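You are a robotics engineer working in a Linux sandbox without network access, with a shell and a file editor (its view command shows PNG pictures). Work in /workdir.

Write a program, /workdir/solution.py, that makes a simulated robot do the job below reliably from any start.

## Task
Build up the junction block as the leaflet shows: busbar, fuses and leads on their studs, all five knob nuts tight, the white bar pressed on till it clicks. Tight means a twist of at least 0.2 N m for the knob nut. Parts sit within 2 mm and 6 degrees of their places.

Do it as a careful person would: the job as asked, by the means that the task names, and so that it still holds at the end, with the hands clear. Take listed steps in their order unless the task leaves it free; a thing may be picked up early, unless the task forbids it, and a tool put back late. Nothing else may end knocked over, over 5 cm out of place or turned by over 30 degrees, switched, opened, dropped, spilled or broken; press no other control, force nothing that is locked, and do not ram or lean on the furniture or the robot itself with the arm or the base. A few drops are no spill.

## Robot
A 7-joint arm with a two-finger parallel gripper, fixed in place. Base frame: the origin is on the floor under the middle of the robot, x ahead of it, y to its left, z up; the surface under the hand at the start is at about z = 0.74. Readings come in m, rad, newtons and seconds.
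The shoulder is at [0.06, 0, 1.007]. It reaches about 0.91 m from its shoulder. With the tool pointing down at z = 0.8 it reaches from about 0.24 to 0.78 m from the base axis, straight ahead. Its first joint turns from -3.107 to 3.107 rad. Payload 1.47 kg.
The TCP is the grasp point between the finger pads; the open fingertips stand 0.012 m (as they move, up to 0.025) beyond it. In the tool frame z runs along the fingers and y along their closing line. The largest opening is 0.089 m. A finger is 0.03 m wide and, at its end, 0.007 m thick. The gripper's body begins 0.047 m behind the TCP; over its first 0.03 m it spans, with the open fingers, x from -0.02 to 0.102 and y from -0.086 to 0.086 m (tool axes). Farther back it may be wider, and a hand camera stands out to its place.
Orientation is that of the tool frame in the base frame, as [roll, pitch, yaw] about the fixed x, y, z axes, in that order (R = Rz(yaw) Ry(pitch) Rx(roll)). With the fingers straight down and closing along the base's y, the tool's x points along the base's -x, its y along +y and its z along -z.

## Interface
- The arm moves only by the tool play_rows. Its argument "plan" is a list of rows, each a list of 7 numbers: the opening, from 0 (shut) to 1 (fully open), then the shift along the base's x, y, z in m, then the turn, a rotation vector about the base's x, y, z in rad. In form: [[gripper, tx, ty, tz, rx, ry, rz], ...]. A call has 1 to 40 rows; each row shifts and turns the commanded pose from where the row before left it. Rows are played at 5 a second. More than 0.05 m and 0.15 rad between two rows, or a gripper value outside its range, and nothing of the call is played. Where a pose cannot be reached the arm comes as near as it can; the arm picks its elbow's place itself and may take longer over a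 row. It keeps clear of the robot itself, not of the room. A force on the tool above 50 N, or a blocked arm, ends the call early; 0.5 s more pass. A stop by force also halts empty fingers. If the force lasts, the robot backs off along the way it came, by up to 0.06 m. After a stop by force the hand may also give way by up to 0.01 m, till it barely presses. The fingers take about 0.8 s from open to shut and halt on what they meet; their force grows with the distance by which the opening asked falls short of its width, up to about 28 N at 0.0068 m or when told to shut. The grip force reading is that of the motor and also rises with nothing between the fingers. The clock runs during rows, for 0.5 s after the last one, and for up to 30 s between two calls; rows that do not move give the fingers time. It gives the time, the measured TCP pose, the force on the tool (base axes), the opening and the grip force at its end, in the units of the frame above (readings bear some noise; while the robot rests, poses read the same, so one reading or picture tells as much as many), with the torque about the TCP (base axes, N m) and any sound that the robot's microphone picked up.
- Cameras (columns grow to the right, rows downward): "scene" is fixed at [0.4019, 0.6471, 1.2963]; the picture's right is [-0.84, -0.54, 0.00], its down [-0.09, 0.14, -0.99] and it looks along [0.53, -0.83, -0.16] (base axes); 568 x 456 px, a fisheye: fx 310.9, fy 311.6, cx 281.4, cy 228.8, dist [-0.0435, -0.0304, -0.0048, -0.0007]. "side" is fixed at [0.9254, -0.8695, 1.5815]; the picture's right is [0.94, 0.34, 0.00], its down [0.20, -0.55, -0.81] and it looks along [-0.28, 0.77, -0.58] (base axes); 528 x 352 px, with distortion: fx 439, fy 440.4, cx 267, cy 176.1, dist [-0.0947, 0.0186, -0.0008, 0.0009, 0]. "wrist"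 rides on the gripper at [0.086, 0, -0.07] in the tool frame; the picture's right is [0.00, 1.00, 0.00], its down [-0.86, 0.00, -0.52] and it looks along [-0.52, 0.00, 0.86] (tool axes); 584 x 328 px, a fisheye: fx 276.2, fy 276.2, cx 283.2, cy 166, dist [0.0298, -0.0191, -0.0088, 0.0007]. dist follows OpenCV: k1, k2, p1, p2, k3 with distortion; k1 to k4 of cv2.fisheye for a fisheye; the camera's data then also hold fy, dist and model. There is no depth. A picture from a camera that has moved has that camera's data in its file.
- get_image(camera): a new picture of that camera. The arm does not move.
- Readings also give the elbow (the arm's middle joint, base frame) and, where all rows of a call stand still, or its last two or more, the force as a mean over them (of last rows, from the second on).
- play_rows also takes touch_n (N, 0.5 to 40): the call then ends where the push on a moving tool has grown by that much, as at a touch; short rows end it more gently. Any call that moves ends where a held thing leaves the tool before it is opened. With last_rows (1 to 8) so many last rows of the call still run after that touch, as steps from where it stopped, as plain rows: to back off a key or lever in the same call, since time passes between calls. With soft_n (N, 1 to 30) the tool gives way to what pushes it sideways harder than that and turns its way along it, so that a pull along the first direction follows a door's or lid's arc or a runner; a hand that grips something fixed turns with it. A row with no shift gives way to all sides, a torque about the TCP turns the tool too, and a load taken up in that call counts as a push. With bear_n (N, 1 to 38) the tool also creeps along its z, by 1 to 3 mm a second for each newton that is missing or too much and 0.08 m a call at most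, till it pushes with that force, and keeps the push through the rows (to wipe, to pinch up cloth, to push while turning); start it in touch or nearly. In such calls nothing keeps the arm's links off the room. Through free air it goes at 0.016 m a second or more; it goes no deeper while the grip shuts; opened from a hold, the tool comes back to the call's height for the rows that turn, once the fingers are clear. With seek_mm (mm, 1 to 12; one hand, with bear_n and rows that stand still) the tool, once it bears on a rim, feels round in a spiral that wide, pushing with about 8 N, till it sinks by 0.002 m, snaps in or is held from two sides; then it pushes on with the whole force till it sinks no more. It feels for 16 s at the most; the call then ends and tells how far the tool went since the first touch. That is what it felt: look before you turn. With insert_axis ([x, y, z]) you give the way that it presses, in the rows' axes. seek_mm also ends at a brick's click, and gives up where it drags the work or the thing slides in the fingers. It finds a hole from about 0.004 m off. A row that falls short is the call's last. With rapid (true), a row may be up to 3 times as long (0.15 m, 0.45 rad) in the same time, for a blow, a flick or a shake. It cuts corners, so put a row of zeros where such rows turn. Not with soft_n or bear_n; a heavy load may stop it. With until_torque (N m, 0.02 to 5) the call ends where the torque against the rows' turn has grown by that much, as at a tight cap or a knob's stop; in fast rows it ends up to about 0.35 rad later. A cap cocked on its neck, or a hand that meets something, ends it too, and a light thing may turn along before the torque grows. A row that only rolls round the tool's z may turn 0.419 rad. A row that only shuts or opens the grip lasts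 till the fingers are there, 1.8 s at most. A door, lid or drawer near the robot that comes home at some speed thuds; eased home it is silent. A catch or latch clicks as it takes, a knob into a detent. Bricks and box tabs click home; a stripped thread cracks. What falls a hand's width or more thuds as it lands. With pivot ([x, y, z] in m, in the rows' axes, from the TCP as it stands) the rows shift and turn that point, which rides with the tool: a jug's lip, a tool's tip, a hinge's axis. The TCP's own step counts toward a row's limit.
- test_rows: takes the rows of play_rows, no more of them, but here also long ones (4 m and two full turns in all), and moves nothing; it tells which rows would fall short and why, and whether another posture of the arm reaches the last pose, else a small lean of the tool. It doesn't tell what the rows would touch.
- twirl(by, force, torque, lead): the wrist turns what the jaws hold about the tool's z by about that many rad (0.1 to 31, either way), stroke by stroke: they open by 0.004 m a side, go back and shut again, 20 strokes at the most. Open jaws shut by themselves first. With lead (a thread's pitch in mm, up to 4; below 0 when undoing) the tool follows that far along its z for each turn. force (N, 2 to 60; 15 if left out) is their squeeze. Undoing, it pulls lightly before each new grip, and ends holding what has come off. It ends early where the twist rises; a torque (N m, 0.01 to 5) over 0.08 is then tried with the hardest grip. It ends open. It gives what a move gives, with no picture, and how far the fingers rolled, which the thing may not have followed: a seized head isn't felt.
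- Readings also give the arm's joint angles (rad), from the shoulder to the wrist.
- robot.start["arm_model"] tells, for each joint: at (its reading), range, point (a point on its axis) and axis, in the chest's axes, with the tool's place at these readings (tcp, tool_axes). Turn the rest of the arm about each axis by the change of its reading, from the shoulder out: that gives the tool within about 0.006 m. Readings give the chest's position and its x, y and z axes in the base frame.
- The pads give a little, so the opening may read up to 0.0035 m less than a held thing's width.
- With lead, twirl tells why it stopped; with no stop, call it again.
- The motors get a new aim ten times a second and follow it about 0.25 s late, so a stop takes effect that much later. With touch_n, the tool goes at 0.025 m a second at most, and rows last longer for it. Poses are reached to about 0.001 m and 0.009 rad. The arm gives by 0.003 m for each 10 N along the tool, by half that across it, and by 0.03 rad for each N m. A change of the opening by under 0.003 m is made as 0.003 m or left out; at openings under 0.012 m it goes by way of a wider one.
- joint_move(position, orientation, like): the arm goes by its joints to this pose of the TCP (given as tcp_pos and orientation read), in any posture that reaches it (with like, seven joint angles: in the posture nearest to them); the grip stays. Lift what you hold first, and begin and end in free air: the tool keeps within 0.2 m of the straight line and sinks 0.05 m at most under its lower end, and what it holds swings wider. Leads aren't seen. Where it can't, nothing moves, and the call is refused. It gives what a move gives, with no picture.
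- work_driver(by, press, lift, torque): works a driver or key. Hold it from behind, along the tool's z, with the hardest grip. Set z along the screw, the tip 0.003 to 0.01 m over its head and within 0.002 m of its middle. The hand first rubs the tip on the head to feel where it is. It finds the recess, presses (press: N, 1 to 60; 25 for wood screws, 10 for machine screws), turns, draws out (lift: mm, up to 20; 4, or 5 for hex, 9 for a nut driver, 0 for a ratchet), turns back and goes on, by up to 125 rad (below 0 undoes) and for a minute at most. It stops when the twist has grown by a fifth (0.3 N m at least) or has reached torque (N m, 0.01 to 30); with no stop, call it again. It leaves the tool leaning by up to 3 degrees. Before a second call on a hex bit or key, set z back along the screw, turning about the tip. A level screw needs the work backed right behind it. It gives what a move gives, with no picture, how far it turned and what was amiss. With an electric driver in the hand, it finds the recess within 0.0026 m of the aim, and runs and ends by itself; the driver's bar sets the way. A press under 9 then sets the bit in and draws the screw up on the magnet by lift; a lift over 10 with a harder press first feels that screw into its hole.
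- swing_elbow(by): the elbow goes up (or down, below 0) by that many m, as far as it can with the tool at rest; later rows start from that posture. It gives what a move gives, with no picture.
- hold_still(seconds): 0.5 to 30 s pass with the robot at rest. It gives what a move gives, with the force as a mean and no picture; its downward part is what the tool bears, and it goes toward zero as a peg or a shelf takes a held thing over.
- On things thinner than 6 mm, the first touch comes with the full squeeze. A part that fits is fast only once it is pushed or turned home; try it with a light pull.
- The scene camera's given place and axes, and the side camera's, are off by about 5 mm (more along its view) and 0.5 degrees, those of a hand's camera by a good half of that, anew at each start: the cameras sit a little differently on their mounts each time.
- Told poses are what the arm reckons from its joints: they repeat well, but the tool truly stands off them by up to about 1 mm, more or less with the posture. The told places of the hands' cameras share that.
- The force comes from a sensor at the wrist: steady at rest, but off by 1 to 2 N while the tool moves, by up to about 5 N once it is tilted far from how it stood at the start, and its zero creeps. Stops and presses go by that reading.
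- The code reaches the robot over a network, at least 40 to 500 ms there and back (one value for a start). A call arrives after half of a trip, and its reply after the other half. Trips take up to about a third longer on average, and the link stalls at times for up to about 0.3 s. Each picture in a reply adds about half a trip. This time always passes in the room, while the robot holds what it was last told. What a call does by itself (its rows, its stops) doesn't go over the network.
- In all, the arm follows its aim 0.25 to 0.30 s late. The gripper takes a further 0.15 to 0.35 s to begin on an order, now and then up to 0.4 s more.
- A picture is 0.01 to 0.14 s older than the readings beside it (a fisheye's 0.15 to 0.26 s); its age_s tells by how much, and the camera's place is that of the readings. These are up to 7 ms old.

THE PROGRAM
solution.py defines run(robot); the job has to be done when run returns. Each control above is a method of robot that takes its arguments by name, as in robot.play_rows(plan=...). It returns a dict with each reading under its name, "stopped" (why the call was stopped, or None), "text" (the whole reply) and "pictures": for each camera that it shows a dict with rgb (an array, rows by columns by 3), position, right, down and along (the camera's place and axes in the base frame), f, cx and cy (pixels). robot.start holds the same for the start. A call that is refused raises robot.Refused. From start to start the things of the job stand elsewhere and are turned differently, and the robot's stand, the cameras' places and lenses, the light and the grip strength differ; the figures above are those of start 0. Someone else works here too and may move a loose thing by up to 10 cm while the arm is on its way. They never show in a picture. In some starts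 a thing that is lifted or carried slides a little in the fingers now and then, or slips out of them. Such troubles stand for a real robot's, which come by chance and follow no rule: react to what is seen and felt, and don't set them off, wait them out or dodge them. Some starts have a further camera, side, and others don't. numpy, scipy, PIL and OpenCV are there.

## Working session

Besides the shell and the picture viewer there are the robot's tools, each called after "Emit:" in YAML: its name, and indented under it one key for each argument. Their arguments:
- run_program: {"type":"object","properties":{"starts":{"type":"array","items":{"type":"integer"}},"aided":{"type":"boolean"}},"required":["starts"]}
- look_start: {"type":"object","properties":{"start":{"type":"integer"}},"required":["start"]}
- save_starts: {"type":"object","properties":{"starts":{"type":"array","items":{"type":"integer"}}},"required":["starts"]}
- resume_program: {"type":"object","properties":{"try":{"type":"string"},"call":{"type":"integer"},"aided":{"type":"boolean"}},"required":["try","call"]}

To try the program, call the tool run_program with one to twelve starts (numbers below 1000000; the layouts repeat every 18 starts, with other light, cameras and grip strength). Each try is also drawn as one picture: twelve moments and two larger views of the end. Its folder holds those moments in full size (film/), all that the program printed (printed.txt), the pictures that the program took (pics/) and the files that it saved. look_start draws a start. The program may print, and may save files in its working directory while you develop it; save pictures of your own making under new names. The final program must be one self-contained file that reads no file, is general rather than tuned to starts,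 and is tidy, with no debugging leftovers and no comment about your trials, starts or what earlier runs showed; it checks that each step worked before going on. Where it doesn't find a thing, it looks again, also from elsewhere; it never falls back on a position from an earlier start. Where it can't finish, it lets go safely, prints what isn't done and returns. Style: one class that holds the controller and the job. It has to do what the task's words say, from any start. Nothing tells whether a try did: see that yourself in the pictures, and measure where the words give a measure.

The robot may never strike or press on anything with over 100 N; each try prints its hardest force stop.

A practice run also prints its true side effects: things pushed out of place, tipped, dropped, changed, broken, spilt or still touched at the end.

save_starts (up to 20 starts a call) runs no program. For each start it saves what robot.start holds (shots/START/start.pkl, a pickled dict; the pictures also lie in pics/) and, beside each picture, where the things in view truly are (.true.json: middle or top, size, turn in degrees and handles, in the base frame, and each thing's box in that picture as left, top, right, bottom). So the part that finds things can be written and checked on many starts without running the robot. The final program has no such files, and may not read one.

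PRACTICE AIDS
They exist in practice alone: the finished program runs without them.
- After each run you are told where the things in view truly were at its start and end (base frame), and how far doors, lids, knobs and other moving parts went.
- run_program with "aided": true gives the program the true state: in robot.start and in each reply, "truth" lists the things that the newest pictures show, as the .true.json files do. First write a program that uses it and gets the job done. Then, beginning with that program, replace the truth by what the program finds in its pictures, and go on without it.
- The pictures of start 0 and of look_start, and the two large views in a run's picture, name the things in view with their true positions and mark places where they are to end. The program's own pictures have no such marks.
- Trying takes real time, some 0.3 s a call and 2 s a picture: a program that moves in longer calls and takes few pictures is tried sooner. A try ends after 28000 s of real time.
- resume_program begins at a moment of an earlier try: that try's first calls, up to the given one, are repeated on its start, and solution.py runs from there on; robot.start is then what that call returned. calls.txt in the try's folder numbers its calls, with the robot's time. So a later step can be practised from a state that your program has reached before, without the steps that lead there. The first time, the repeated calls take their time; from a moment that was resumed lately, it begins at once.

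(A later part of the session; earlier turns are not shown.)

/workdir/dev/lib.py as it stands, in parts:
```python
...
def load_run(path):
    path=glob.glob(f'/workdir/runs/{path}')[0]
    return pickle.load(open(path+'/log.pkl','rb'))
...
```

```bash
cd /workdir/runs; grep -h -E "start |stroke|twirl|press|seated" 011_start16/trace.txt | grep -v '!!' | cut -c1-150 | sed -n '7,40p'; grep -h -E " start " 011_start*/trace.txt | cut -c1-100; grep -h -E " press |seated bar" 011_start*/trace.txt | cut -c1-120; sed -n '55,74p' 011_start6/calls.txt | tr '\n' ';'; grep -E "^#(5[5-9]|6.|7[0-4]) " 011_start6/trace.txt | cut -c1-220
```

```text
#249 t=376 start True True -0.8 -0.8 F=[-0.2  0.1 -0.5] Tz=-0.01 w=26.4
#254 t=386 stroke 7.1 True [-0.68 -0.44 47.1 ] F=[-0.8 -3.7  1. ] Tz=0.03 w=27.3  []
#259 t=396 stroke 6.1 True [-1.08  0.06 46.6 ] F=[-0.1 -2.2  1.7] Tz=0.00 w=26.7  []
#264 t=406 stroke 5.2 True [-0.68 -0.14 44.8 ] F=[-1.8 -3.7  0.9] Tz=0.03 w=26.4  []
#269 t=417 stroke 4.2 True [-0.58 -0.04 44.2 ] F=[-1.4 -3.5  1. ] Tz=0.04 w=27.3  []
#274 t=428 stroke 3.2 True [-0.78 -0.14 43.3 ] F=[-1.2 -4.   2.2] Tz=0.01 w=26.7  []
#279 t=438 stroke 2.2 True [-0.88 -0.34 42.  ] F=[-2.3 -3.4  2.1] Tz=0.03 w=26.7  []
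#280 t=471 twirl [-0.98 -0.44 41.8 ] F=[ 0.1 -0.3  0. ] Tz=0.01 w=40.5 the twist at the wrist rose to the torque asked for ['fingers rolled: 3.718', '
#282 t=473 seated nut [-0.8 0.9 0.0 | [ 0. -0.  0.]] sup 0.48 right 0.93
#409 t=648 start True True -0.6 -0.6 F=[-1.5 -0.3 -0.5] Tz=0.04 w=26.4
#414 t=658 stroke 6.6 True [-0.78  0.84 46.8 ] F=[-2.1  0.6  0.1] Tz=0.03 w=27.3  []
#419 t=669 stroke 5.6 True [-0.98  0.84 46.2 ] F=[-4.4 -1.1  2.1] Tz=0.05 w=26.7  []
#424 t=680 stroke 4.7 True [-0.88  1.34 44.6 ] F=[-3.4  0.7  1.9] Tz=0.04 w=26.4  []
#429 t=691 stroke 3.7 True [-1.08  1.14 43.5 ] F=[-3.9 -0.2  0.2] Tz=0.03 w=27.3  []
#434 t=701 stroke 2.7 True [-0.88  1.34 42.7 ] F=[-3.6  0.6  1.9] Tz=0.03 w=26.7  []
#439 t=712 stroke 1.7 True [-0.88  0.94 42.1 ] F=[-4.1 -0.6  2.3] Tz=0.02 w=26.7  []
#440 t=736 twirl [-0.78 -0.16 41.  ] F=[-0.2 -0.3  0.1] Tz=0.01 w=40.5 the twist at the wrist rose to the torque asked for ['fingers rolled: 3.159', '
#442 t=738 seated nut [-0.4 0.5 0.0 | [-0.   0.  -0.5]] sup 0.44 right 0.94
#465 t=770 start True True -0.8 -0.8 F=[-2.1  1.4  0. ] Tz=0.01 w=26.7
#470 t=780 stroke 7.1 True [-0.58  1.62 48.2 ] F=[-1.8  2.4  1.7] Tz=0.01 w=26.4  []
#475 t=791 stroke 6.1 True [-0.48  1.62 47.  ] F=[-2.4  0.9  1.7] Tz=0.02 w=27.3  []
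#480 t=801 stroke 5.2 True [-0.38  0.82 45.8 ] F=[-2.   1.4  0.7] Tz=0.04 w=26.7  []
#485 t=812 stroke 4.2 True [-0.58  0.72 44.8 ] F=[-3.5  0.   1.5] Tz=0.05 w=26.7  []
#490 t=823 stroke 3.2 True [-0.58  1.42 43.4 ] F=[-4.   0.7  1.9] Tz=0.04 w=27.3  []
#497 t=836 stroke 2.2 True [-0.88  0.62 42.5 ] F=[-2.8  1.2 -0.1] Tz=0.03 w=26.7  []
#498 t=861 twirl [-0.68 -0.68 42.4 ] F=[ 0.2 -0.4 -0.2] Tz=0.03 w=40.5 the twist at the wrist rose to the torque asked for ['fingers rolled: 2.985', '
#500 t=862 seated nut [-0.1 0.8 0.0 | [-0.  -0.   0.5]] sup 0.45 right 0.94
#545 t=930 start True True -0.8 -0.8 F=[-0.4 -0.7 -0.4] Tz=0.00 w=26.4
#550 t=940 stroke 7.0 True [-0.73  0.83 47.9 ] F=[-2.4  0.   1.9] Tz=0.00 w=26.7  []
#555 t=950 stroke 6.0 True [-0.73  0.33 46.  ] F=[-1.7  0.3 -0.1] Tz=0.02 w=27.3  []
#560 t=960 stroke 5.1 True [-0.83  0.73 45.  ] F=[-1.3 -0.1  0.9] Tz=0.05 w=26.4  []
#565 t=970 stroke 4.1 True [-0.63  0.73 44.2 ] F=[-1.7 -0.5  1.3] Tz=0.00 w=27.3  []
#570 t=981 stroke 3.1 True [-0.73  0.53 42.7 ] F=[-2.7  0.4 -0.2] Tz=0.04 w=26.7  []
#575 t=991 stroke 2.1 True [-0.73  0.83 42.2 ] F=[-1.6  0.6  0.3] Tz=0.00 w=26.4  []
#237 t=349 start True True -1.1 -1.1 F=[-0.2 -0.1 -0.9] Tz=0.00 w=27.0
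#315 t=507 start True True -1.1 -1.1 F=[-0.3 -0.3 -0.7] Tz=-0.03 w=27.0
#366 t=645 start True True -1.1 -1.1 F=[-1.1  0.4 -0.8] Tz=-0.03 w=27.4
#444 t=803 start True True -1.1 -1.1 F=[-1.1 -0.7 -1. ] Tz=-0.02 w=26.2
#522 t=961 start True True -0.9 -0.9 F=[-0.6 -0.2 -0.2] Tz=-0.02 w=27.4
#249 t=376 start True True -0.8 -0.8 F=[-0.2  0.1 -0.5] Tz=-0.01 w=26.4
#409 t=648 start True True -0.6 -0.6 F=[-1.5 -0.3 -0.5] Tz=0.04 w=26.4
#465 t=770 start True True -0.8 -0.8 F=[-2.1  1.4  0. ] Tz=0.01 w=26.7
#545 t=930 start True True -0.8 -0.8 F=[-0.4 -0.7 -0.4] Tz=0.00 w=26.4
#625 t=1087 start True True -0.6 -0.6 F=[-0.3 -0.9 -0.3] Tz=0.01 w=26.7
#272 t=472 start True True -1.2 -1.2 F=[1.7 1.7 0.4] Tz=-0.02 w=26.5
#328 t=617 start True True -1.3 -1.3 F=[-0.5 -0.3 -0.3] Tz=-0.02 w=27.3
#379 t=769 start True True -1.1 -1.1 F=[-0.4 -0.2 -0.1] Tz=-0.01 w=26.9
#516 t=1054 start True True -0.7 -0.7 F=[-0.2 -0.5 -0.1] Tz=-0.01 w=26.9
#572 t=1197 start True True -1.0 -1.0 F=[ 0.6 -1.   0.8] Tz=-0.02 w=26.5
#337 t=477 start True True -0.8 -0.8 F=[ 0.8  0.2 -0.5] Tz=0.00 w=26.9
#393 t=600 start True True -0.7 -0.7 F=[-0.2  3.1 -0.7] Tz=-0.02 w=26.4
#482 t=769 start True True -0.9 -0.9 F=[-0.5  2.4 -0.7] Tz=0.00 w=27.2
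#540 t=903 start True True -0.6 -0.6 F=[-0.1  1.2 -0.1] Tz=-0.01 w=26.9
#596 t=1039 start True True -0.4 -0.4 F=[-0.4  0.3 -0.9] Tz=-0.02 w=26.4
#252 t=393 start True True -1.4 -1.4 F=[-0.4  0.3 -1.2] Tz=-0.01 w=27.2
#333 t=557 start True True -1.2 -1.2 F=[-0.3  0.4 -1.3] Tz=-0.01 w=26.2
#384 t=693 start True True -1.2 -1.2 F=[-0.5  0.6 -1.4] Tz=-0.01 w=27.2
#440 t=821 start True True -1.2 -1.2 F=[-0.9  1.7 -1.5] Tz=0.00 w=26.2
#560 t=1042 start True True -1.0 -1.0 F=[-1.1  2.5 -1.5] Tz=0.00 w=26.2
#684 t=1218 press 24  snap [0.06 0.12 0.2 ] F=[-1.1 -1.6  2.6] Tz=0.03 w=0.0  []
#687 t=1221 seated bar [0.2 -0.6 0.0 | [ 0. -0. -0.]] sup 0.88 right 0.98
#650 t=1386 press 24  snap [ 0.13 -0.47  0.29] F=[-0.6  0.2  3. ] Tz=0.01 w=0.0  []
#653 t=1390 seated bar [-0.6 -0.3 0.0 | [ 0.   0.  -0.1]] sup 0.92 right 0.95
#655 t=1177 press 24  snap [ 0.34 -0.05 -0.1 ] F=[-0.8  0.4  1.4] Tz=0.00 w=0.0  []
#658 t=1181 seated bar [0.4 -0.2 -0.0 | [ 0. -0.  0.]] sup 0.89 right 0.98
#654 t=1229 press 24  snap [-0.23  0.11  0.3 ] F=[-2.   1.6  3.5] Tz=-0.01 w=0.0  ['heard: snap']
#657 t=1233 seated bar [0.2 -0.6 0.0 | [0. 0. 0.]] sup 0.89 right 0.99
55 101.5 s play_rows;56 102.9 s play_rows;57 104.5 s play_rows;58 105.6 s test_rows;59 107.5 s play_rows;60 107.6 s get_image;61 107.8 s test_rows;62 111.5 s play_rows;63 111.6 s get_image;64 113.1 s test_rows;65 116.7 s play_rows;66 116.8 s get_image;67 117.8 s play_rows;68 120.2 s play_rows;69 121.6 s play_rows;70 121.7 s get_image;71 123.4 s play_rows;72 123.9 s test_rows;73 129.1 s play_rows;74 129.2 s get_image;#55 t=102 !! play_rows stopped in row 8: the held thing left the tool; the commanded pose is now the measured one [] [0.5702, -0.1899, 0.8393] 0.0
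#55 PRINT busbar: a move ended early (stopped in row 8: the held thing left the tool; the commanded pose is now the measured one)
#63 t=112 identify busbar at [ 583.8 -206.7  758.8] yaw 51 tilt 3.9 sup 0.38 right 0.82 news 0.69 [] TRUE [-3.8 -3.3  2.2] tilt 13
#66 t=117 hover [-0.67 -0.16  0.  ] sup 0.53 right 0.84 cost 0.5 state [ -0.38 563.15 780.12   1.26   0.     0.  ] q7 -1.372
#69 t=122 gripped short 0.0 F=[ 0.4  0.1 -0.1] Tz=0.00 w=20.1 
#70 t=122 reference [0.1 -0.0 0.0 | [-0.  0. -0.]] 0.29  w=20.1 TRUE [-4.6 -0.7 -2.2] tilt 13
#74 t=129 inspect [-0.1 0.4 0.0 | [-0.   0.  -0.1]] 0.27 [-8.9 0.4 0.5 | [-0.1  1.9 -0.5]] 0.41 px 16.1 w=20.1 TRUE [-5.9  0.8 -2.4] tilt 13
```

```bash
cd /workdir && python - <<'EOF'
import sys; sys.path.insert(0,'dev')
from lib import *
R=load_run('011_start6')
for n in (171,205,251): print(n,R['log'][n-1][2]['tcp_pos'],R['log'][n-1][2]['orientation'])
EOF
grep -E "^#(171|205|251) " runs/011_start6/trace.txt | cut -c1-150
cat > dev/exp_seek.py <<'EOF'
import numpy as np
def run(robot):
    S=np.array(GOAL); r=robot.start
    pos=lambda: np.array(r['tcp_pos'])
    def go(p,**k):
        nonlocal r
        d=p-pos(); n=int(np.ceil(np.linalg.norm(d)/(.002 if k else .01)))+1
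        r=robot.play_rows(plan=[[0,*map(float,d/n),0,0,0]]*n+([] if k else [[0]*7]*2),**k)
    for mode in ({'bear_n':6},{'bear_n':3,'seek_mm':3},{'bear_n':8,'seek_mm':3}):
      for off in ((1.1,0),(-.8,1.3),(2,-1)):
        o=np.array([*off,0])/1000
        go(S+o+[0,0,.018]); go(S+o+[0,0,-.001],touch_n=3); a=pos(); t=r['t']
        if a[2]-S[2]>.005:
            r=robot.play_rows(plan=[[0]*7]*6,**mode)
        line=[l for l in r['text'].split('\n') if not l.startswith(('t:','tcp','ori','ft_','gr','joint','elbow','chest','mean','truth'))]
        tr=[(x['tilt'],x['foot_top_z']) for x in robot.get_image(camera='wrist')['truth'] if NAME in x['name']]
        print(mode,off,((a-S)*1000).round(1),((pos()-S)*1000).round(1),round(r['t']-t,1),r['ft_force'],str(line)[:200],tr)
        r=robot.play_rows(plan=[[0,0,0,.005,0,0,0]]*4+[[0]*7]*2)
EOF
```

```text
171 [0.57, -0.0554, 0.8102] [3.142, -0.007, -0.002]
205 [0.5695, 0.0544, 0.8094] [-3.14, -0.012, 0.003]
251 [0.5029, -0.0552, 0.8234] [-3.14, -0.002, -0.003]
#171 t=247 thread short 0.0 block [-0.66 -0.06] sup 0.48 off [0.22 0.1  0.  ] F=[0.1 0.2 0.2] Tz=0.01 w=18.9
#205 t=289 thread short 0.3 block [-0.2  -0.06] sup 0.51 off [ 0.31 -0.17  0.31] F=[-0.2  0.4  0.6] Tz=0.01 w=18.9
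#251 t=350 thread short 12.3 block [ 0.04 -0.26] sup 0.38 off [ 0.49  0.46 12.37] F=[-0.1  0.   0.3] Tz=0.01 w=12.8
```

```bash
cd /workdir && ls && ls runs | tail -20 && cat dev/mk.sh && cat src/a_geometry.py
```

```text
__pycache__
dev
old
pics
runs
shots
solution.py
src
start0
v
007_start25
007_start26
007_start27
008_start28
008_start29
008_start30
008_start31
008_start32
008_start33
008_start34
008_start35
009_start6
009_start9
010_start6
011_start10
011_start16
011_start4
011_start5
011_start6
011_start8
#!/bin/bash
cat /workdir/src/[a-z]_*.py > /workdir/solution.py && python -m py_compile /workdir/solution.py && wc -l /workdir/solution.py
mkdir -p /workdir/old && cp /workdir/solution.py /workdir/old/$(date +%d_%H%M%S).py
"""Builds up the junction block: busbar, two fuses, three leads, five knob nuts, white bar.

Everything is found with the wrist camera, by comparing its pictures with solid models of the
things on the table. Lengths are in mm, angles in rad, and poses are 4 x 4 matrices.
"""
from itertools import product
from types import SimpleNamespace as Record

import cv2
import numpy as np
from numpy import pi
from numpy.linalg import inv, norm

# ---------------------------------------------------------------------------------------- poses


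def shift(x=0.0, y=0.0, z=0.0):
    pose = np.eye(4)
    pose[:3, 3] = x, y, z
    return pose


def turn(x=0.0, y=0.0, z=0.0):
    """The turn by the rotation vector (x, y, z)."""
    pose = np.eye(4)
    pose[:3, :3] = cv2.Rodrigues(np.array([x, y, z], float))[0]
    return pose


def rotation_vector(pose):
    return cv2.Rodrigues(np.ascontiguousarray(pose[:3, :3]))[0].ravel()


def carried(pose, points):
    return np.asarray(points, float) @ pose[:3, :3].T + pose[:3, 3]


def bearing(vector):
    return np.arctan2(vector[1], vector[0])


def wrapped(angle):
    return (angle + pi) % (2 * pi) - pi


def tilt(pose):
    """The angle between the pose's z axis and the vertical."""
    return np.arccos(np.clip(pose[2, 2], -1, 1))


def hand(heading, pitch=0.0):
    """The tool pointing down with its camera toward heading; pitch swings the fingers that way."""
    return turn(z=heading) @ turn(y=-pitch) @ np.diag([1.0, -1.0, -1.0, 1.0])


# --------------------------------------------------------------------------------------- solids

# How each material may look in a picture that is balanced to make the mat look like MAT.
MAT = (70, 98, 84)
GREYS = [(12, 12, 12), (30, 31, 31), (52, 53, 55), (85, 85, 87), (130, 132, 134), (185, 188, 192),
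         (240, 240, 240)]
LOOKS = {
    'mat': [MAT, (40, 58, 49), (105, 135, 120)],
    'black': GREYS[:3],
    'slate': GREYS[:4],
    'white': GREYS[3:],
    'steel': GREYS[2:],
    'yellow': [(200, 190, 60), (130, 118, 30), (235, 230, 120)],
    'blue': [(43, 70, 155), (25, 40, 90), (90, 120, 190)],
    'red': [(175, 58, 55), (100, 25, 22)],
    'green': [(45, 112, 64), (55, 160, 85), (105, 175, 125)],
    'copper': [(126, 65, 29), (215, 140, 80), (70, 40, 18)],
    'brass': [(150, 115, 45), (66, 50, 20), (130, 118, 30), (70, 40, 18)],
}
MATERIALS = [*LOOKS, 'any']
SAMPLES = sorted({rgb for looks in LOOKS.values() for rgb in looks})
SAMPLE_USE = np.array([[rgb in looks for looks in LOOKS.values()] for rgb in SAMPLES], np.float32)


def prism(bottom, top, material):
    """The convex solid between two polygons. With the material None it is a hole."""
    bottom, top = np.array(bottom, float), np.array(top, float)
    n = len(bottom)
    i, j = np.arange(n), np.roll(np.arange(n), -1)
    corners = np.vstack([bottom, top])
    normals = np.vstack([np.cross(bottom[j] - bottom, top - bottom)]
                        + [np.cross(end[1] - end[0], end[2] - end[1]) for end in (bottom, top)])
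    on_face = np.vstack([bottom, bottom[:1], top[:1]])
    outward = np.sign(((on_face - corners.mean(0)) * normals).sum(1))
    normals *= (outward / norm(normals, axis=1))[:, None]
    return Record(
        corners=corners, material=material,
        planes=np.c_[normals, -(normals * on_face).sum(1)],
        edges=np.vstack([np.c_[i, j], np.c_[i + n, j + n], np.c_[j, j + n]]),
        edge_faces=np.vstack([np.c_[i, np.full(n, n)], np.c_[i, np.full(n, n + 1)], np.c_[i, j]]))


def box(xs, ys, zs, material, inset=(0, 0)):
    """A box whose bottom and top may be drawn in all round."""
    (x0, x1), (y0, y1) = sorted(xs), sorted(ys)
    return prism(*[[(x0 + c, y0 + c, z), (x1 - c, y0 + c, z), (x1 - c, y1 - c, z),
                    (x0 + c, y1 - c, z)] for z, c in zip(zs, inset)], material)


def bevelled_box(xs, ys, zs, material, bevel):
    return [box(xs, ys, (zs[0], zs[1] - bevel), material),
            box(xs, ys, (zs[1] - bevel, zs[1]), material, (0, bevel))]


def ring(radius, sides):
    angles = np.arange(sides) * 2 * pi / sides
    return radius * np.c_[np.cos(angles), np.sin(angles)]


def post(x, y, zs, radius, material, top_radius=None):
    """An upright cylinder or cone."""
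    return prism(*[np.c_[ring(r, 24) + (x, y), np.full(24, z)]
                   for z, r in zip(zs, (radius, top_radius or radius))], material)


def rod(xs, z, radius, material, sides=24):
    """A cylinder along x."""
    return prism(*[np.c_[np.full(sides, x), ring(radius, sides) + (0, z)] for x in xs], material)


def between(a, b, spacing):
    """Evenly spread points on the lines from the points a to the points b."""
    count = int(np.ceil(np.max(norm(b - a, axis=-1)) / spacing))
    return (a + np.multiply.outer((np.arange(count) + 0.5) / count, b - a)).reshape(-1, 3)


def model(solids, spacing=3.0):
    """A shape: its solids, points on their edges for the camera and on their skin for the hand."""
    marks, skin = [], []
    for solid in solids:
        for (a, b), faces in zip(solid.corners[solid.edges], solid.planes[solid.edge_faces]):
            sharp = faces[0, :3] @ faces[1, :3] < 0.75
            if sharp or solid.material:
                marks += [[*point, *(b - a) / norm(b - a), *faces.ravel(), sharp,
                           solid.material is None] for point in between(a, b, spacing / 2)]
        if solid.material:
            ends = np.array(np.split(solid.corners, 2)).swapaxes(0, 1)
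            rims = np.vstack([ends, between(ends, np.roll(ends, 1, 0), spacing).reshape(-1, 2, 3)])
            skin += [rims.reshape(-1, 3), between(rims, rims.mean(0), 2 * spacing),
                     between(rims[:, 0], rims[:, 1], spacing)]
    skin = np.vstack(skin)
    skin = skin[np.unique((skin / spacing * 1.5).round(), axis=0, return_index=True)[1]]
    corners = np.vstack([solid.corners for solid in solids if solid.material])
    low, high = corners.min(0), corners.max(0)
    return Record(solids=solids, marks=np.array(marks), skin=skin, corners=corners, low=low,
                  high=high, middle=(low + high) / 2, radius=norm(high - low) / 2)


# --------------------------------------------------------------------------------------- things

DECK = 30.0
STUDS = [(0, 55, 40), (0, 0, 40), (0, -55, 40), (-51, 55, 43), (-51, -55, 43)]


def block_model():
    """The origin lies on the table under the middle rear stud; x points away from the cradle."""
    solids = [box((-153.6, 32.6), (-107.7, 107.7), (0, 7.6), 'white'),
              *bevelled_box((-73, 22.6), (-88, 88), (7.6, DECK), 'slate', 3),
              box((-144, -73), (-88, 88), (7.6, 20.6), 'slate'),
              box((-144, -128), (-88, 88), (20.6, 44.2), 'slate')]
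    for x, y, seat in STUDS:
        solids += [post(x, y, (DECK, seat), 11, 'slate'),
                   post(x, y, (seat, seat + 13.2), 4, 'steel')]
    for side in (1, -1):
        solids += [box((-144, -128), (side * a, side * b), (44.2, 59), 'slate')
                   for a, b in ((7.25, 47.75), (62.25, 88))]
        solids += [post(-136, side * 77, (59, 66.2), 3.6, 'steel'),
                   post(-136, side * 77, (66.2, 70), 3.6, 'steel', 2)]
        solids += [post(x, side * 101.5, (7.6, 10.5), 3.5, 'slate') for x in (-147, 25.8)]
    return model(solids, 4.0)


def busbar_model():
    return model([box((-67, 67), (-10, 10), (0, 3), 'copper')]
                 + [post(x, 0, (0, 3), 4.5, None) for x in (-55, 0, 55)])


def fuse_model(colour):
    solids = bevelled_box((-14, 14), (-9.5, 9.5), (0, 13.6), colour, 1.5)
    for side in (1, -1):
        solids += [box((side * 14, side * 20.7), (-7, 7), (3, 4.1), 'steel'),
                   post(side * 25.5, 0, (3, 4.1), 8.5, 'steel'),
                   post(side * 25.5, 0, (3, 4.1), 4.4, None)]
    return model(solids)


def lead_model(colour, length):
    """The origin lies under the middle of the ring; the cable runs along -x."""
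    return model([post(0, 0, (0, 2.4), 9, 'steel'), post(0, 0, (0, 2.4), 4.35, None),
                  box((-14, -6.2), (-6.5, 6.5), (0, 2.4), 'steel'),
                  rod((-26, -14), 6.3, 6, 'steel', 6), rod((-48.5, -26), 6.3, 6.5, 'black'),
                  rod((16 - length, -48.5), 6.3, 6.3, colour),
                  rod((5 - length, 16 - length), 6.3, 6.3, 'white'),
                  rod((-length, 5 - length), 6.3, 6.3, colour)])


def nut_model():
    return model([post(0, 0, (0, 4.8), 7.8, 'brass'), post(0, 0, (4.8, 15.8), 7.9, 'black', 8.9),
                  post(0, 0, (15.8, 26.3), 13.45, 'black'),
                  post(0, 0, (26.3, 27.5), 13.45, 'black', 12.4)])


def bar_model():
    return model([box((-88, 88), (-8, 8), (0, 14), 'white')]
                 + [post(x, 0, (0, 14), 3.9, None) for x in (-77, 77)])


def leaflet_model(material):
    """The origin lies in the middle of the foot of the printed face, which leans toward +x."""
    section = [(0, 0), (193, 0), (160, 265)]
    return model([prism(*[[(x, y, z) for x, z in section] for y in (-210, 210)], material)], 8.0)


def finger_boxes(opening):
    """Low and high corners of the boxes that make up the finger on the tool's +y side."""
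    tip = np.interp(opening, [31, 53, 70, 89], [TIP, 22.9, 19, 12.6])
    return np.array([[(-half, opening / 2, -47), (half, opening / 2 + thick, tip - back)]
                     for half, thick, back in ((15, 7, 0), (15, 12.5, 13), (19, 22, 36),
                                               (20, 45, 52))])


TIP = 25.3
FULL_OPENING = 88.8
HAND_BOXES = np.array([[(-20, 0, -77), (102, 86, -47)], [(-45, 0, -280), (45, 50, -77)],
                       [(-45, 0, -130), (120, 86, -77)]], float)

SHAPES = {'block': block_model(), 'board': model([box((-100, 100), (-47.5, 47.5), (0, 8), 'white')]),
          'busbar': busbar_model(), 'nut': nut_model(), 'bar': bar_model(),
          **{colour + ' fuse': fuse_model(colour) for colour in ('blue', 'yellow', 'green')},
          **{colour + ' lead': lead_model(colour, length)
             for colour, length in (('blue', 135), ('yellow', 135), ('red', 186))}}
```

```bash
cd /workdir && cat src/b_vision.py
```

```text
# --------------------------------------------------------------------------------------- vision


def project(view, points):
    """The pixels of points in a fisheye picture."""
    x, y, z = np.moveaxis(carried(inv(view.camera), points), -1, 0)
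    across = np.hypot(x, y) + 1e-9
    angle = np.minimum(np.arctan2(across, z), 1.25)
    scale = angle * np.polyval([*view.dist[::-1], 1], angle * angle) / across
    return np.stack([x * scale, y * scale], -1) * view.focal + view.centre


def in_picture(view, pixels):
    size = np.array(view.image.shape[1::-1])
    return (((pixels > 2) & (pixels < size - 3)).all(-1)
            & (norm((pixels - view.centre) / view.focal, axis=-1) < 1.0))


def sampled(view, pixels):
    return cv2.remap(view.image, pixels.astype(np.float32), None, cv2.INTER_CUBIC)


def material_odds(rgb):
    """For each pixel, how well it goes with each of the MATERIALS, from 0 to 1."""
    def features(colours):
        r, g, b = np.moveaxis(np.log(np.maximum(colours, 0, dtype=np.float32) + 10), -1, 0)
        return np.stack([r - g, b - g, (r + g + b) * 0.15], -1)

    seen, known = features(rgb), features(np.array(SAMPLES, np.float32))
    nearness = (2 * seen @ known.T - (known * known).sum(1)) / 0.012
    odds = np.exp(nearness - nearness.max(-1, keepdims=True))
    odds = odds @ SAMPLE_USE / odds.sum(-1, keepdims=True)
    return np.dstack([odds, np.ones_like(odds[..., 0])])


def grid(centre, half, step):
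    """A level square of cells, on which pictures and models are compared."""
    count = 2 * int(half / step) + 1
    return Record(corner=np.array(centre[:2]) - count // 2 * step, z=centre[2], step=step,
                  count=count)


def paint(area, eye, things, ground=-1):
    """The material that the things show in each cell of the area, as seen from the eye."""
    canvas = np.full((area.count, area.count), ground, np.int16)
    solids = [(carried(thing.pose, solid.corners), solid)
              for thing in things for solid in thing.shape.solids if solid.material]
    ceiling = eye[2] - 10
    for corners, solid in sorted(solids, key=lambda entry: entry[0][:, 2].max()):
        below = corners[:, 2] < ceiling
        if not below.all():
            a, b = np.moveaxis(corners[solid.edges[np.ptp(1 * below[solid.edges], 1) > 0]], 1, 0)
            corners = np.vstack([corners[below],
                                 a + (b - a) * (ceiling - a[:, 2:]) / (b - a)[:, 2:]])
        if below.any():
            flat = eye[:2] + (corners - eye)[:, :2] * (area.z - eye[2]) / (corners - eye)[:, 2:]
            cells = ((flat - area.corner) / area.step * 16).round().astype(np.int32)
            cv2.fillConvexPoly(canvas, cv2.convexHull(cells), MATERIALS.index(solid.material),
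                               shift=4)
    return canvas


def evidence(view, area, known):
    """How much better each material explains each cell than the known things do, how well it
    goes with the cell at all, and how sharply the cell is seen."""
    x, y = np.meshgrid(*(area.corner[:, None] + np.arange(area.count) * area.step))
    points, eye = np.dstack([x, y, np.full_like(x, area.z)]), view.camera[:3, 3]
    pixels = project(view, points)
    odds = material_odds(sampled(view, pixels))
    expected = paint(area, eye, known, MATERIALS.index('any'))
    gain = odds - np.take_along_axis(odds, expected[..., None], 2)
    seen = in_picture(view, pixels) & (paint(area, eye, [view.fingers]) < 0)
    sharpness = seen * (eye[2] - area.z) / norm(points - eye, axis=2) ** 3
    return gain, odds, sharpness.astype(np.float32)


def mosaic(views, area, known):
    """The gain and the odds of several views, merged, by the material's name."""
    total = weight = 0
    for view in views:
        gain, odds, sharpness = evidence(view, area, known)
        total, weight = total + np.stack([gain, odds]) * sharpness[..., None], weight + sharpness
    return [dict(zip(MATERIALS, np.moveaxis(layers, 2, 0) / np.maximum(weight, 1e-12)))
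            for layers in total]


def blobs(area, mask, width):
    """The outlines of the patches of a mask that are at least so wide, the largest first."""
    kernel = cv2.getStructuringElement(cv2.MORPH_ELLIPSE, (int(width / area.step) | 1,) * 2)
    mask = cv2.morphologyEx(mask.astype(np.uint8), cv2.MORPH_CLOSE, np.ones((3, 3)))
    mask = cv2.morphologyEx(mask, cv2.MORPH_OPEN, kernel)
    found = cv2.findContours(mask, cv2.RETR_EXTERNAL, cv2.CHAIN_APPROX_NONE)[0]
    return [(outline[:, 0] * area.step + area.corner).astype(np.float32)
            for outline in sorted(found, key=cv2.contourArea, reverse=True)]


def match(shape, poses, span, step, views, known):
    """Slides the shape, in each of the poses, up to span over the table, and returns the place that
    explains the views best: its pose, its score, the part of its silhouette that is news and the
    part that has the right colour."""
    slack = int(span / step)
    centre = np.mean([carried(pose, shape.middle) for pose in poses], 0)
    inner = grid(centre, 1.4 * shape.radius + 15, step)
    outer = grid(centre, (inner.count // 2 + slack + 0.5) * step, step)
    layers = []
    for view in views:
        if in_picture(view, project(view, carried(poses[0], shape.corners))).any():
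            gain, odds, sharpness = evidence(view, outer, known)
            weight = (sharpness > 0) * sharpness.max()
            layers.append((view.camera[:3, 3], gain * weight[..., None], odds, weight))
    results = []
    for pose in poses if layers else []:
        scores, stamps = np.zeros((2 * slack + 1,) * 2), []
        for eye, gain, _, _ in layers:
            stamps.append(paint(inner, eye, [Record(shape=shape, pose=pose)]))
            for material in np.unique(stamps[-1])[1:]:
                stamp = np.uint8(stamps[-1] == material)
                x, y, w, h = cv2.boundingRect(stamp)
                scores += cv2.matchTemplate(
                    gain[y:y + h + 2 * slack, x:x + w + 2 * slack, material].astype(np.float32),
                    np.float32(stamp[y:y + h, x:x + w]), cv2.TM_CCORR)
        row, column = np.unravel_index(scores.argmax(), scores.shape)
        size, right = 1e-12, 0
        for (_, _, odds, weight), stamp in zip(layers, stamps):
            y, x = np.nonzero(stamp >= 0)
            size += weight[y + row, x + column].sum()
            right += weight[y + row, x + column] @ odds[y + row, x + column, stamp[y, x]]
        results.append(Record(pose=shift((column - slack) * step, (row - slack) * step) @ pose,
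                              score=scores.max() * step ** 2, news=scores.max() / size,
                              right=right / size))
    return sorted(results, key=lambda result: -result.score)


def hidden(points, eye, things):
    """Which points the things hide from the eye."""
    def crossing(solid):
        start, slope = local @ solid.planes[:, :3].T + solid.planes[:, 3], ray @ solid.planes[:, :3].T
        reach = -start / np.where(abs(slope) < 1e-9, 1e-9, slope)
        return (np.where(slope < 0, reach, 0).max(1).clip(0),
                np.where(slope >= 0, reach, length[:, None]).min(1))

    result, length = np.zeros(len(points), bool), norm(eye - points, axis=1)
    for thing in things:
        local = carried(inv(thing.pose), points)
        ray = (carried(inv(thing.pose), eye) - local) / length[:, None]
        along = ((thing.shape.middle - local) * ray).sum(1).clip(0)
        if norm(local + ray * along[:, None] - thing.shape.middle, axis=1).min() > thing.shape.radius:
            continue
        holes = [crossing(solid) for solid in thing.shape.solids if not solid.material]
        for enter, leave in (crossing(solid) for solid in thing.shape.solids if solid.material):
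            blocked = leave - enter > 0.2
            for opens, closes in holes:
                blocked &= (opens - enter > 0.2) | (leave - closes > 0.2)
            result |= blocked
    return result


def visible_marks(view, thing, known):
    """The points on the thing's edges that show in the view, and the edges' directions."""
    marks, eye = thing.shape.marks, view.camera[:3, 3]
    first, second = (marks[:, 6:14].reshape(-1, 2, 4) @ (inv(thing.pose) @ [*eye, 1]) > 0).T
    marks = marks[(first != second) | (marks[:, 14] > 0) & (first | (marks[:, 15] > 0))]
    marks = marks[in_picture(view, project(view, carried(thing.pose, marks[:, :3])))]
    if len(marks):
        marks = marks[~hidden(carried(thing.pose, marks[:, :3]), eye, [thing, view.fingers, *known])]
    return marks[:, :6]


def edge_offsets(view, pixels, normals, search):
    """How far along the normals the picture's edges lie from the pixels, and how clear they are."""
    steps = np.arange(-search - 1, search + 1.01, 0.5)
    lines = pixels[:, None] + steps[:, None] * normals[:, None]
    sideways = normals[:, None, ::-1] * [-1, 1]
    profile = np.mean([sampled(view, lines + side * sideways) for side in (-1, 0, 1)], 0).clip(0)
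    slope, light_slope = (norm(p[:, 2:] - p[:, :-2], axis=2) for p in (profile, profile ** 2.2))
    peaks = (slope[:, 1:-1] >= slope[:, :-2]) & (slope[:, 1:-1] > slope[:, 2:])
    merit = peaks * slope[:, 1:-1] * np.exp(-0.7 * (steps[2:-2] / search) ** 2)
    row, best = np.arange(len(pixels)), merit.argmax(1) + 1
    strength = slope[row, best] * (merit.max(1) > 0)
    # Blur acts on light, not on pixel values, so the edge lies where the light changes fastest.
    for _ in range(2):
        best += light_slope[row[:, None], best[:, None] + [-1, 0, 1]].argmax(1) - 1
        best = best.clip(1, slope.shape[1] - 2)
    before, at, after = (light_slope[row, best + k] for k in (-1, 0, 1))
    fraction = 0.25 * (before - after) / np.minimum(before - 2 * at + after, -1e-6)
    return steps[best + 1] + fraction.clip(-0.3, 0.3), np.minimum(strength / 15, 1) * (strength > 4)


def fit_edges(shape, pose, views, known, freedom, axes=None, mount_freedom=(1e-6,) * 6,
              searches=(4, 3, 2, 1.5)):
    """Moves the shape till its edges lie on those in the views. The freedoms tell how far it may
    be off along and about the axes, and how far the camera may be off on its mount. Returns the
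    pose, the correction of the mount and the part of the edges that was found."""
    axes = shift(*carried(pose, shape.middle)) if axes is None else axes
    stiffness = 1 / np.r_[freedom, mount_freedom] ** 2
    sights = [(view, visible_marks(view, Record(shape=shape, pose=pose), known)) for view in views]
    sights = [(view, marks) for view, marks in sights if len(marks)]
    state, fit = np.zeros(12), Record(pose=pose, mount=np.eye(4), support=0.0)
    for search in searches if sights else []:
        rows = []
        for view, marks in sights:
            view = Record(**{**vars(view), 'camera': view.camera @ fit.mount})
            points = carried(fit.pose, marks[:, :3])
            pixels = project(view, points)
            motion = np.dstack([project(view, points + 0.1 * axis) - pixels for axis in np.eye(3)]) * 10
            normals = np.einsum('nij,nj->ni', motion, marks[:, 3:] @ fit.pose[:3, :3].T)[:, ::-1] * [-1, 1]
            normals /= norm(normals, axis=1, keepdims=True) + 1e-12
            pull = np.einsum('ni,nij->nj', normals, motion)
            levers = [sign * part @ frame[:3, :3] for frame, sign in ((axes, 1), (view.camera, -1))
                      for part in (pull, np.cross(points - frame[:3, 3], pull))]
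            rows.append(np.column_stack([*levers, *edge_offsets(view, pixels, normals, search)]))
        rows = np.vstack(rows)
        lever, offsets, clarity, change = rows[:, :12], rows[:, 12], rows[:, 13], np.zeros(12)
        for _ in range(6):
            weight = clarity / (1 + ((offsets - lever @ change) / (0.3 * search)) ** 2) ** 2
            change = np.linalg.solve(lever.T @ (lever * weight[:, None]) + np.diag(stiffness),
                                     lever.T @ (weight * offsets) - stiffness * state)
        state += change
        fit = Record(pose=axes @ shift(*state[:3]) @ turn(*state[3:6]) @ inv(axes) @ pose,
                     mount=shift(*state[6:9]) @ turn(*state[9:]),
                     support=np.mean(clarity * (abs(offsets - lever @ change) < 0.7)))
    return fit


def make_view(picture, tool, opening, balance, mount):
    """A picture with its camera, and the fingers that stand in its way."""
    camera = np.eye(4)
    camera[:3] = np.c_[picture['right'], picture['down'], picture['along'],
                       1000 * np.array(picture['position'])]
    solids = [box(corners[:, 0], side * corners[:, 1], corners[:, 2], 'any')
              for corners in finger_boxes(opening + 1) for side in (1, -1)]
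    fingers = Record(pose=tool, shape=Record(solids=solids, middle=np.zeros(3), radius=150))
    return Record(image=cv2.GaussianBlur(np.float32(picture['rgb']), (0, 0), 0.5) * balance,
                  camera=camera @ mount, fingers=fingers, dist=picture['dist'],
                  focal=np.array([picture['f'], picture['fy']]),
                  centre=np.array([picture['cx'], picture['cy']]))


def colour_balance(views):
    """The gains for red, green and blue that make the mat look like MAT."""
    pixels = np.vstack([view.image[::4, ::4].reshape(-1, 3) for view in views])
    red, green, blue = pixels.T
    greenish = (green > 1.15 * red) & (green > 0.95 * blue) & (green > 35)
    return np.float32(MAT / np.median(pixels[greenish], 0))
```

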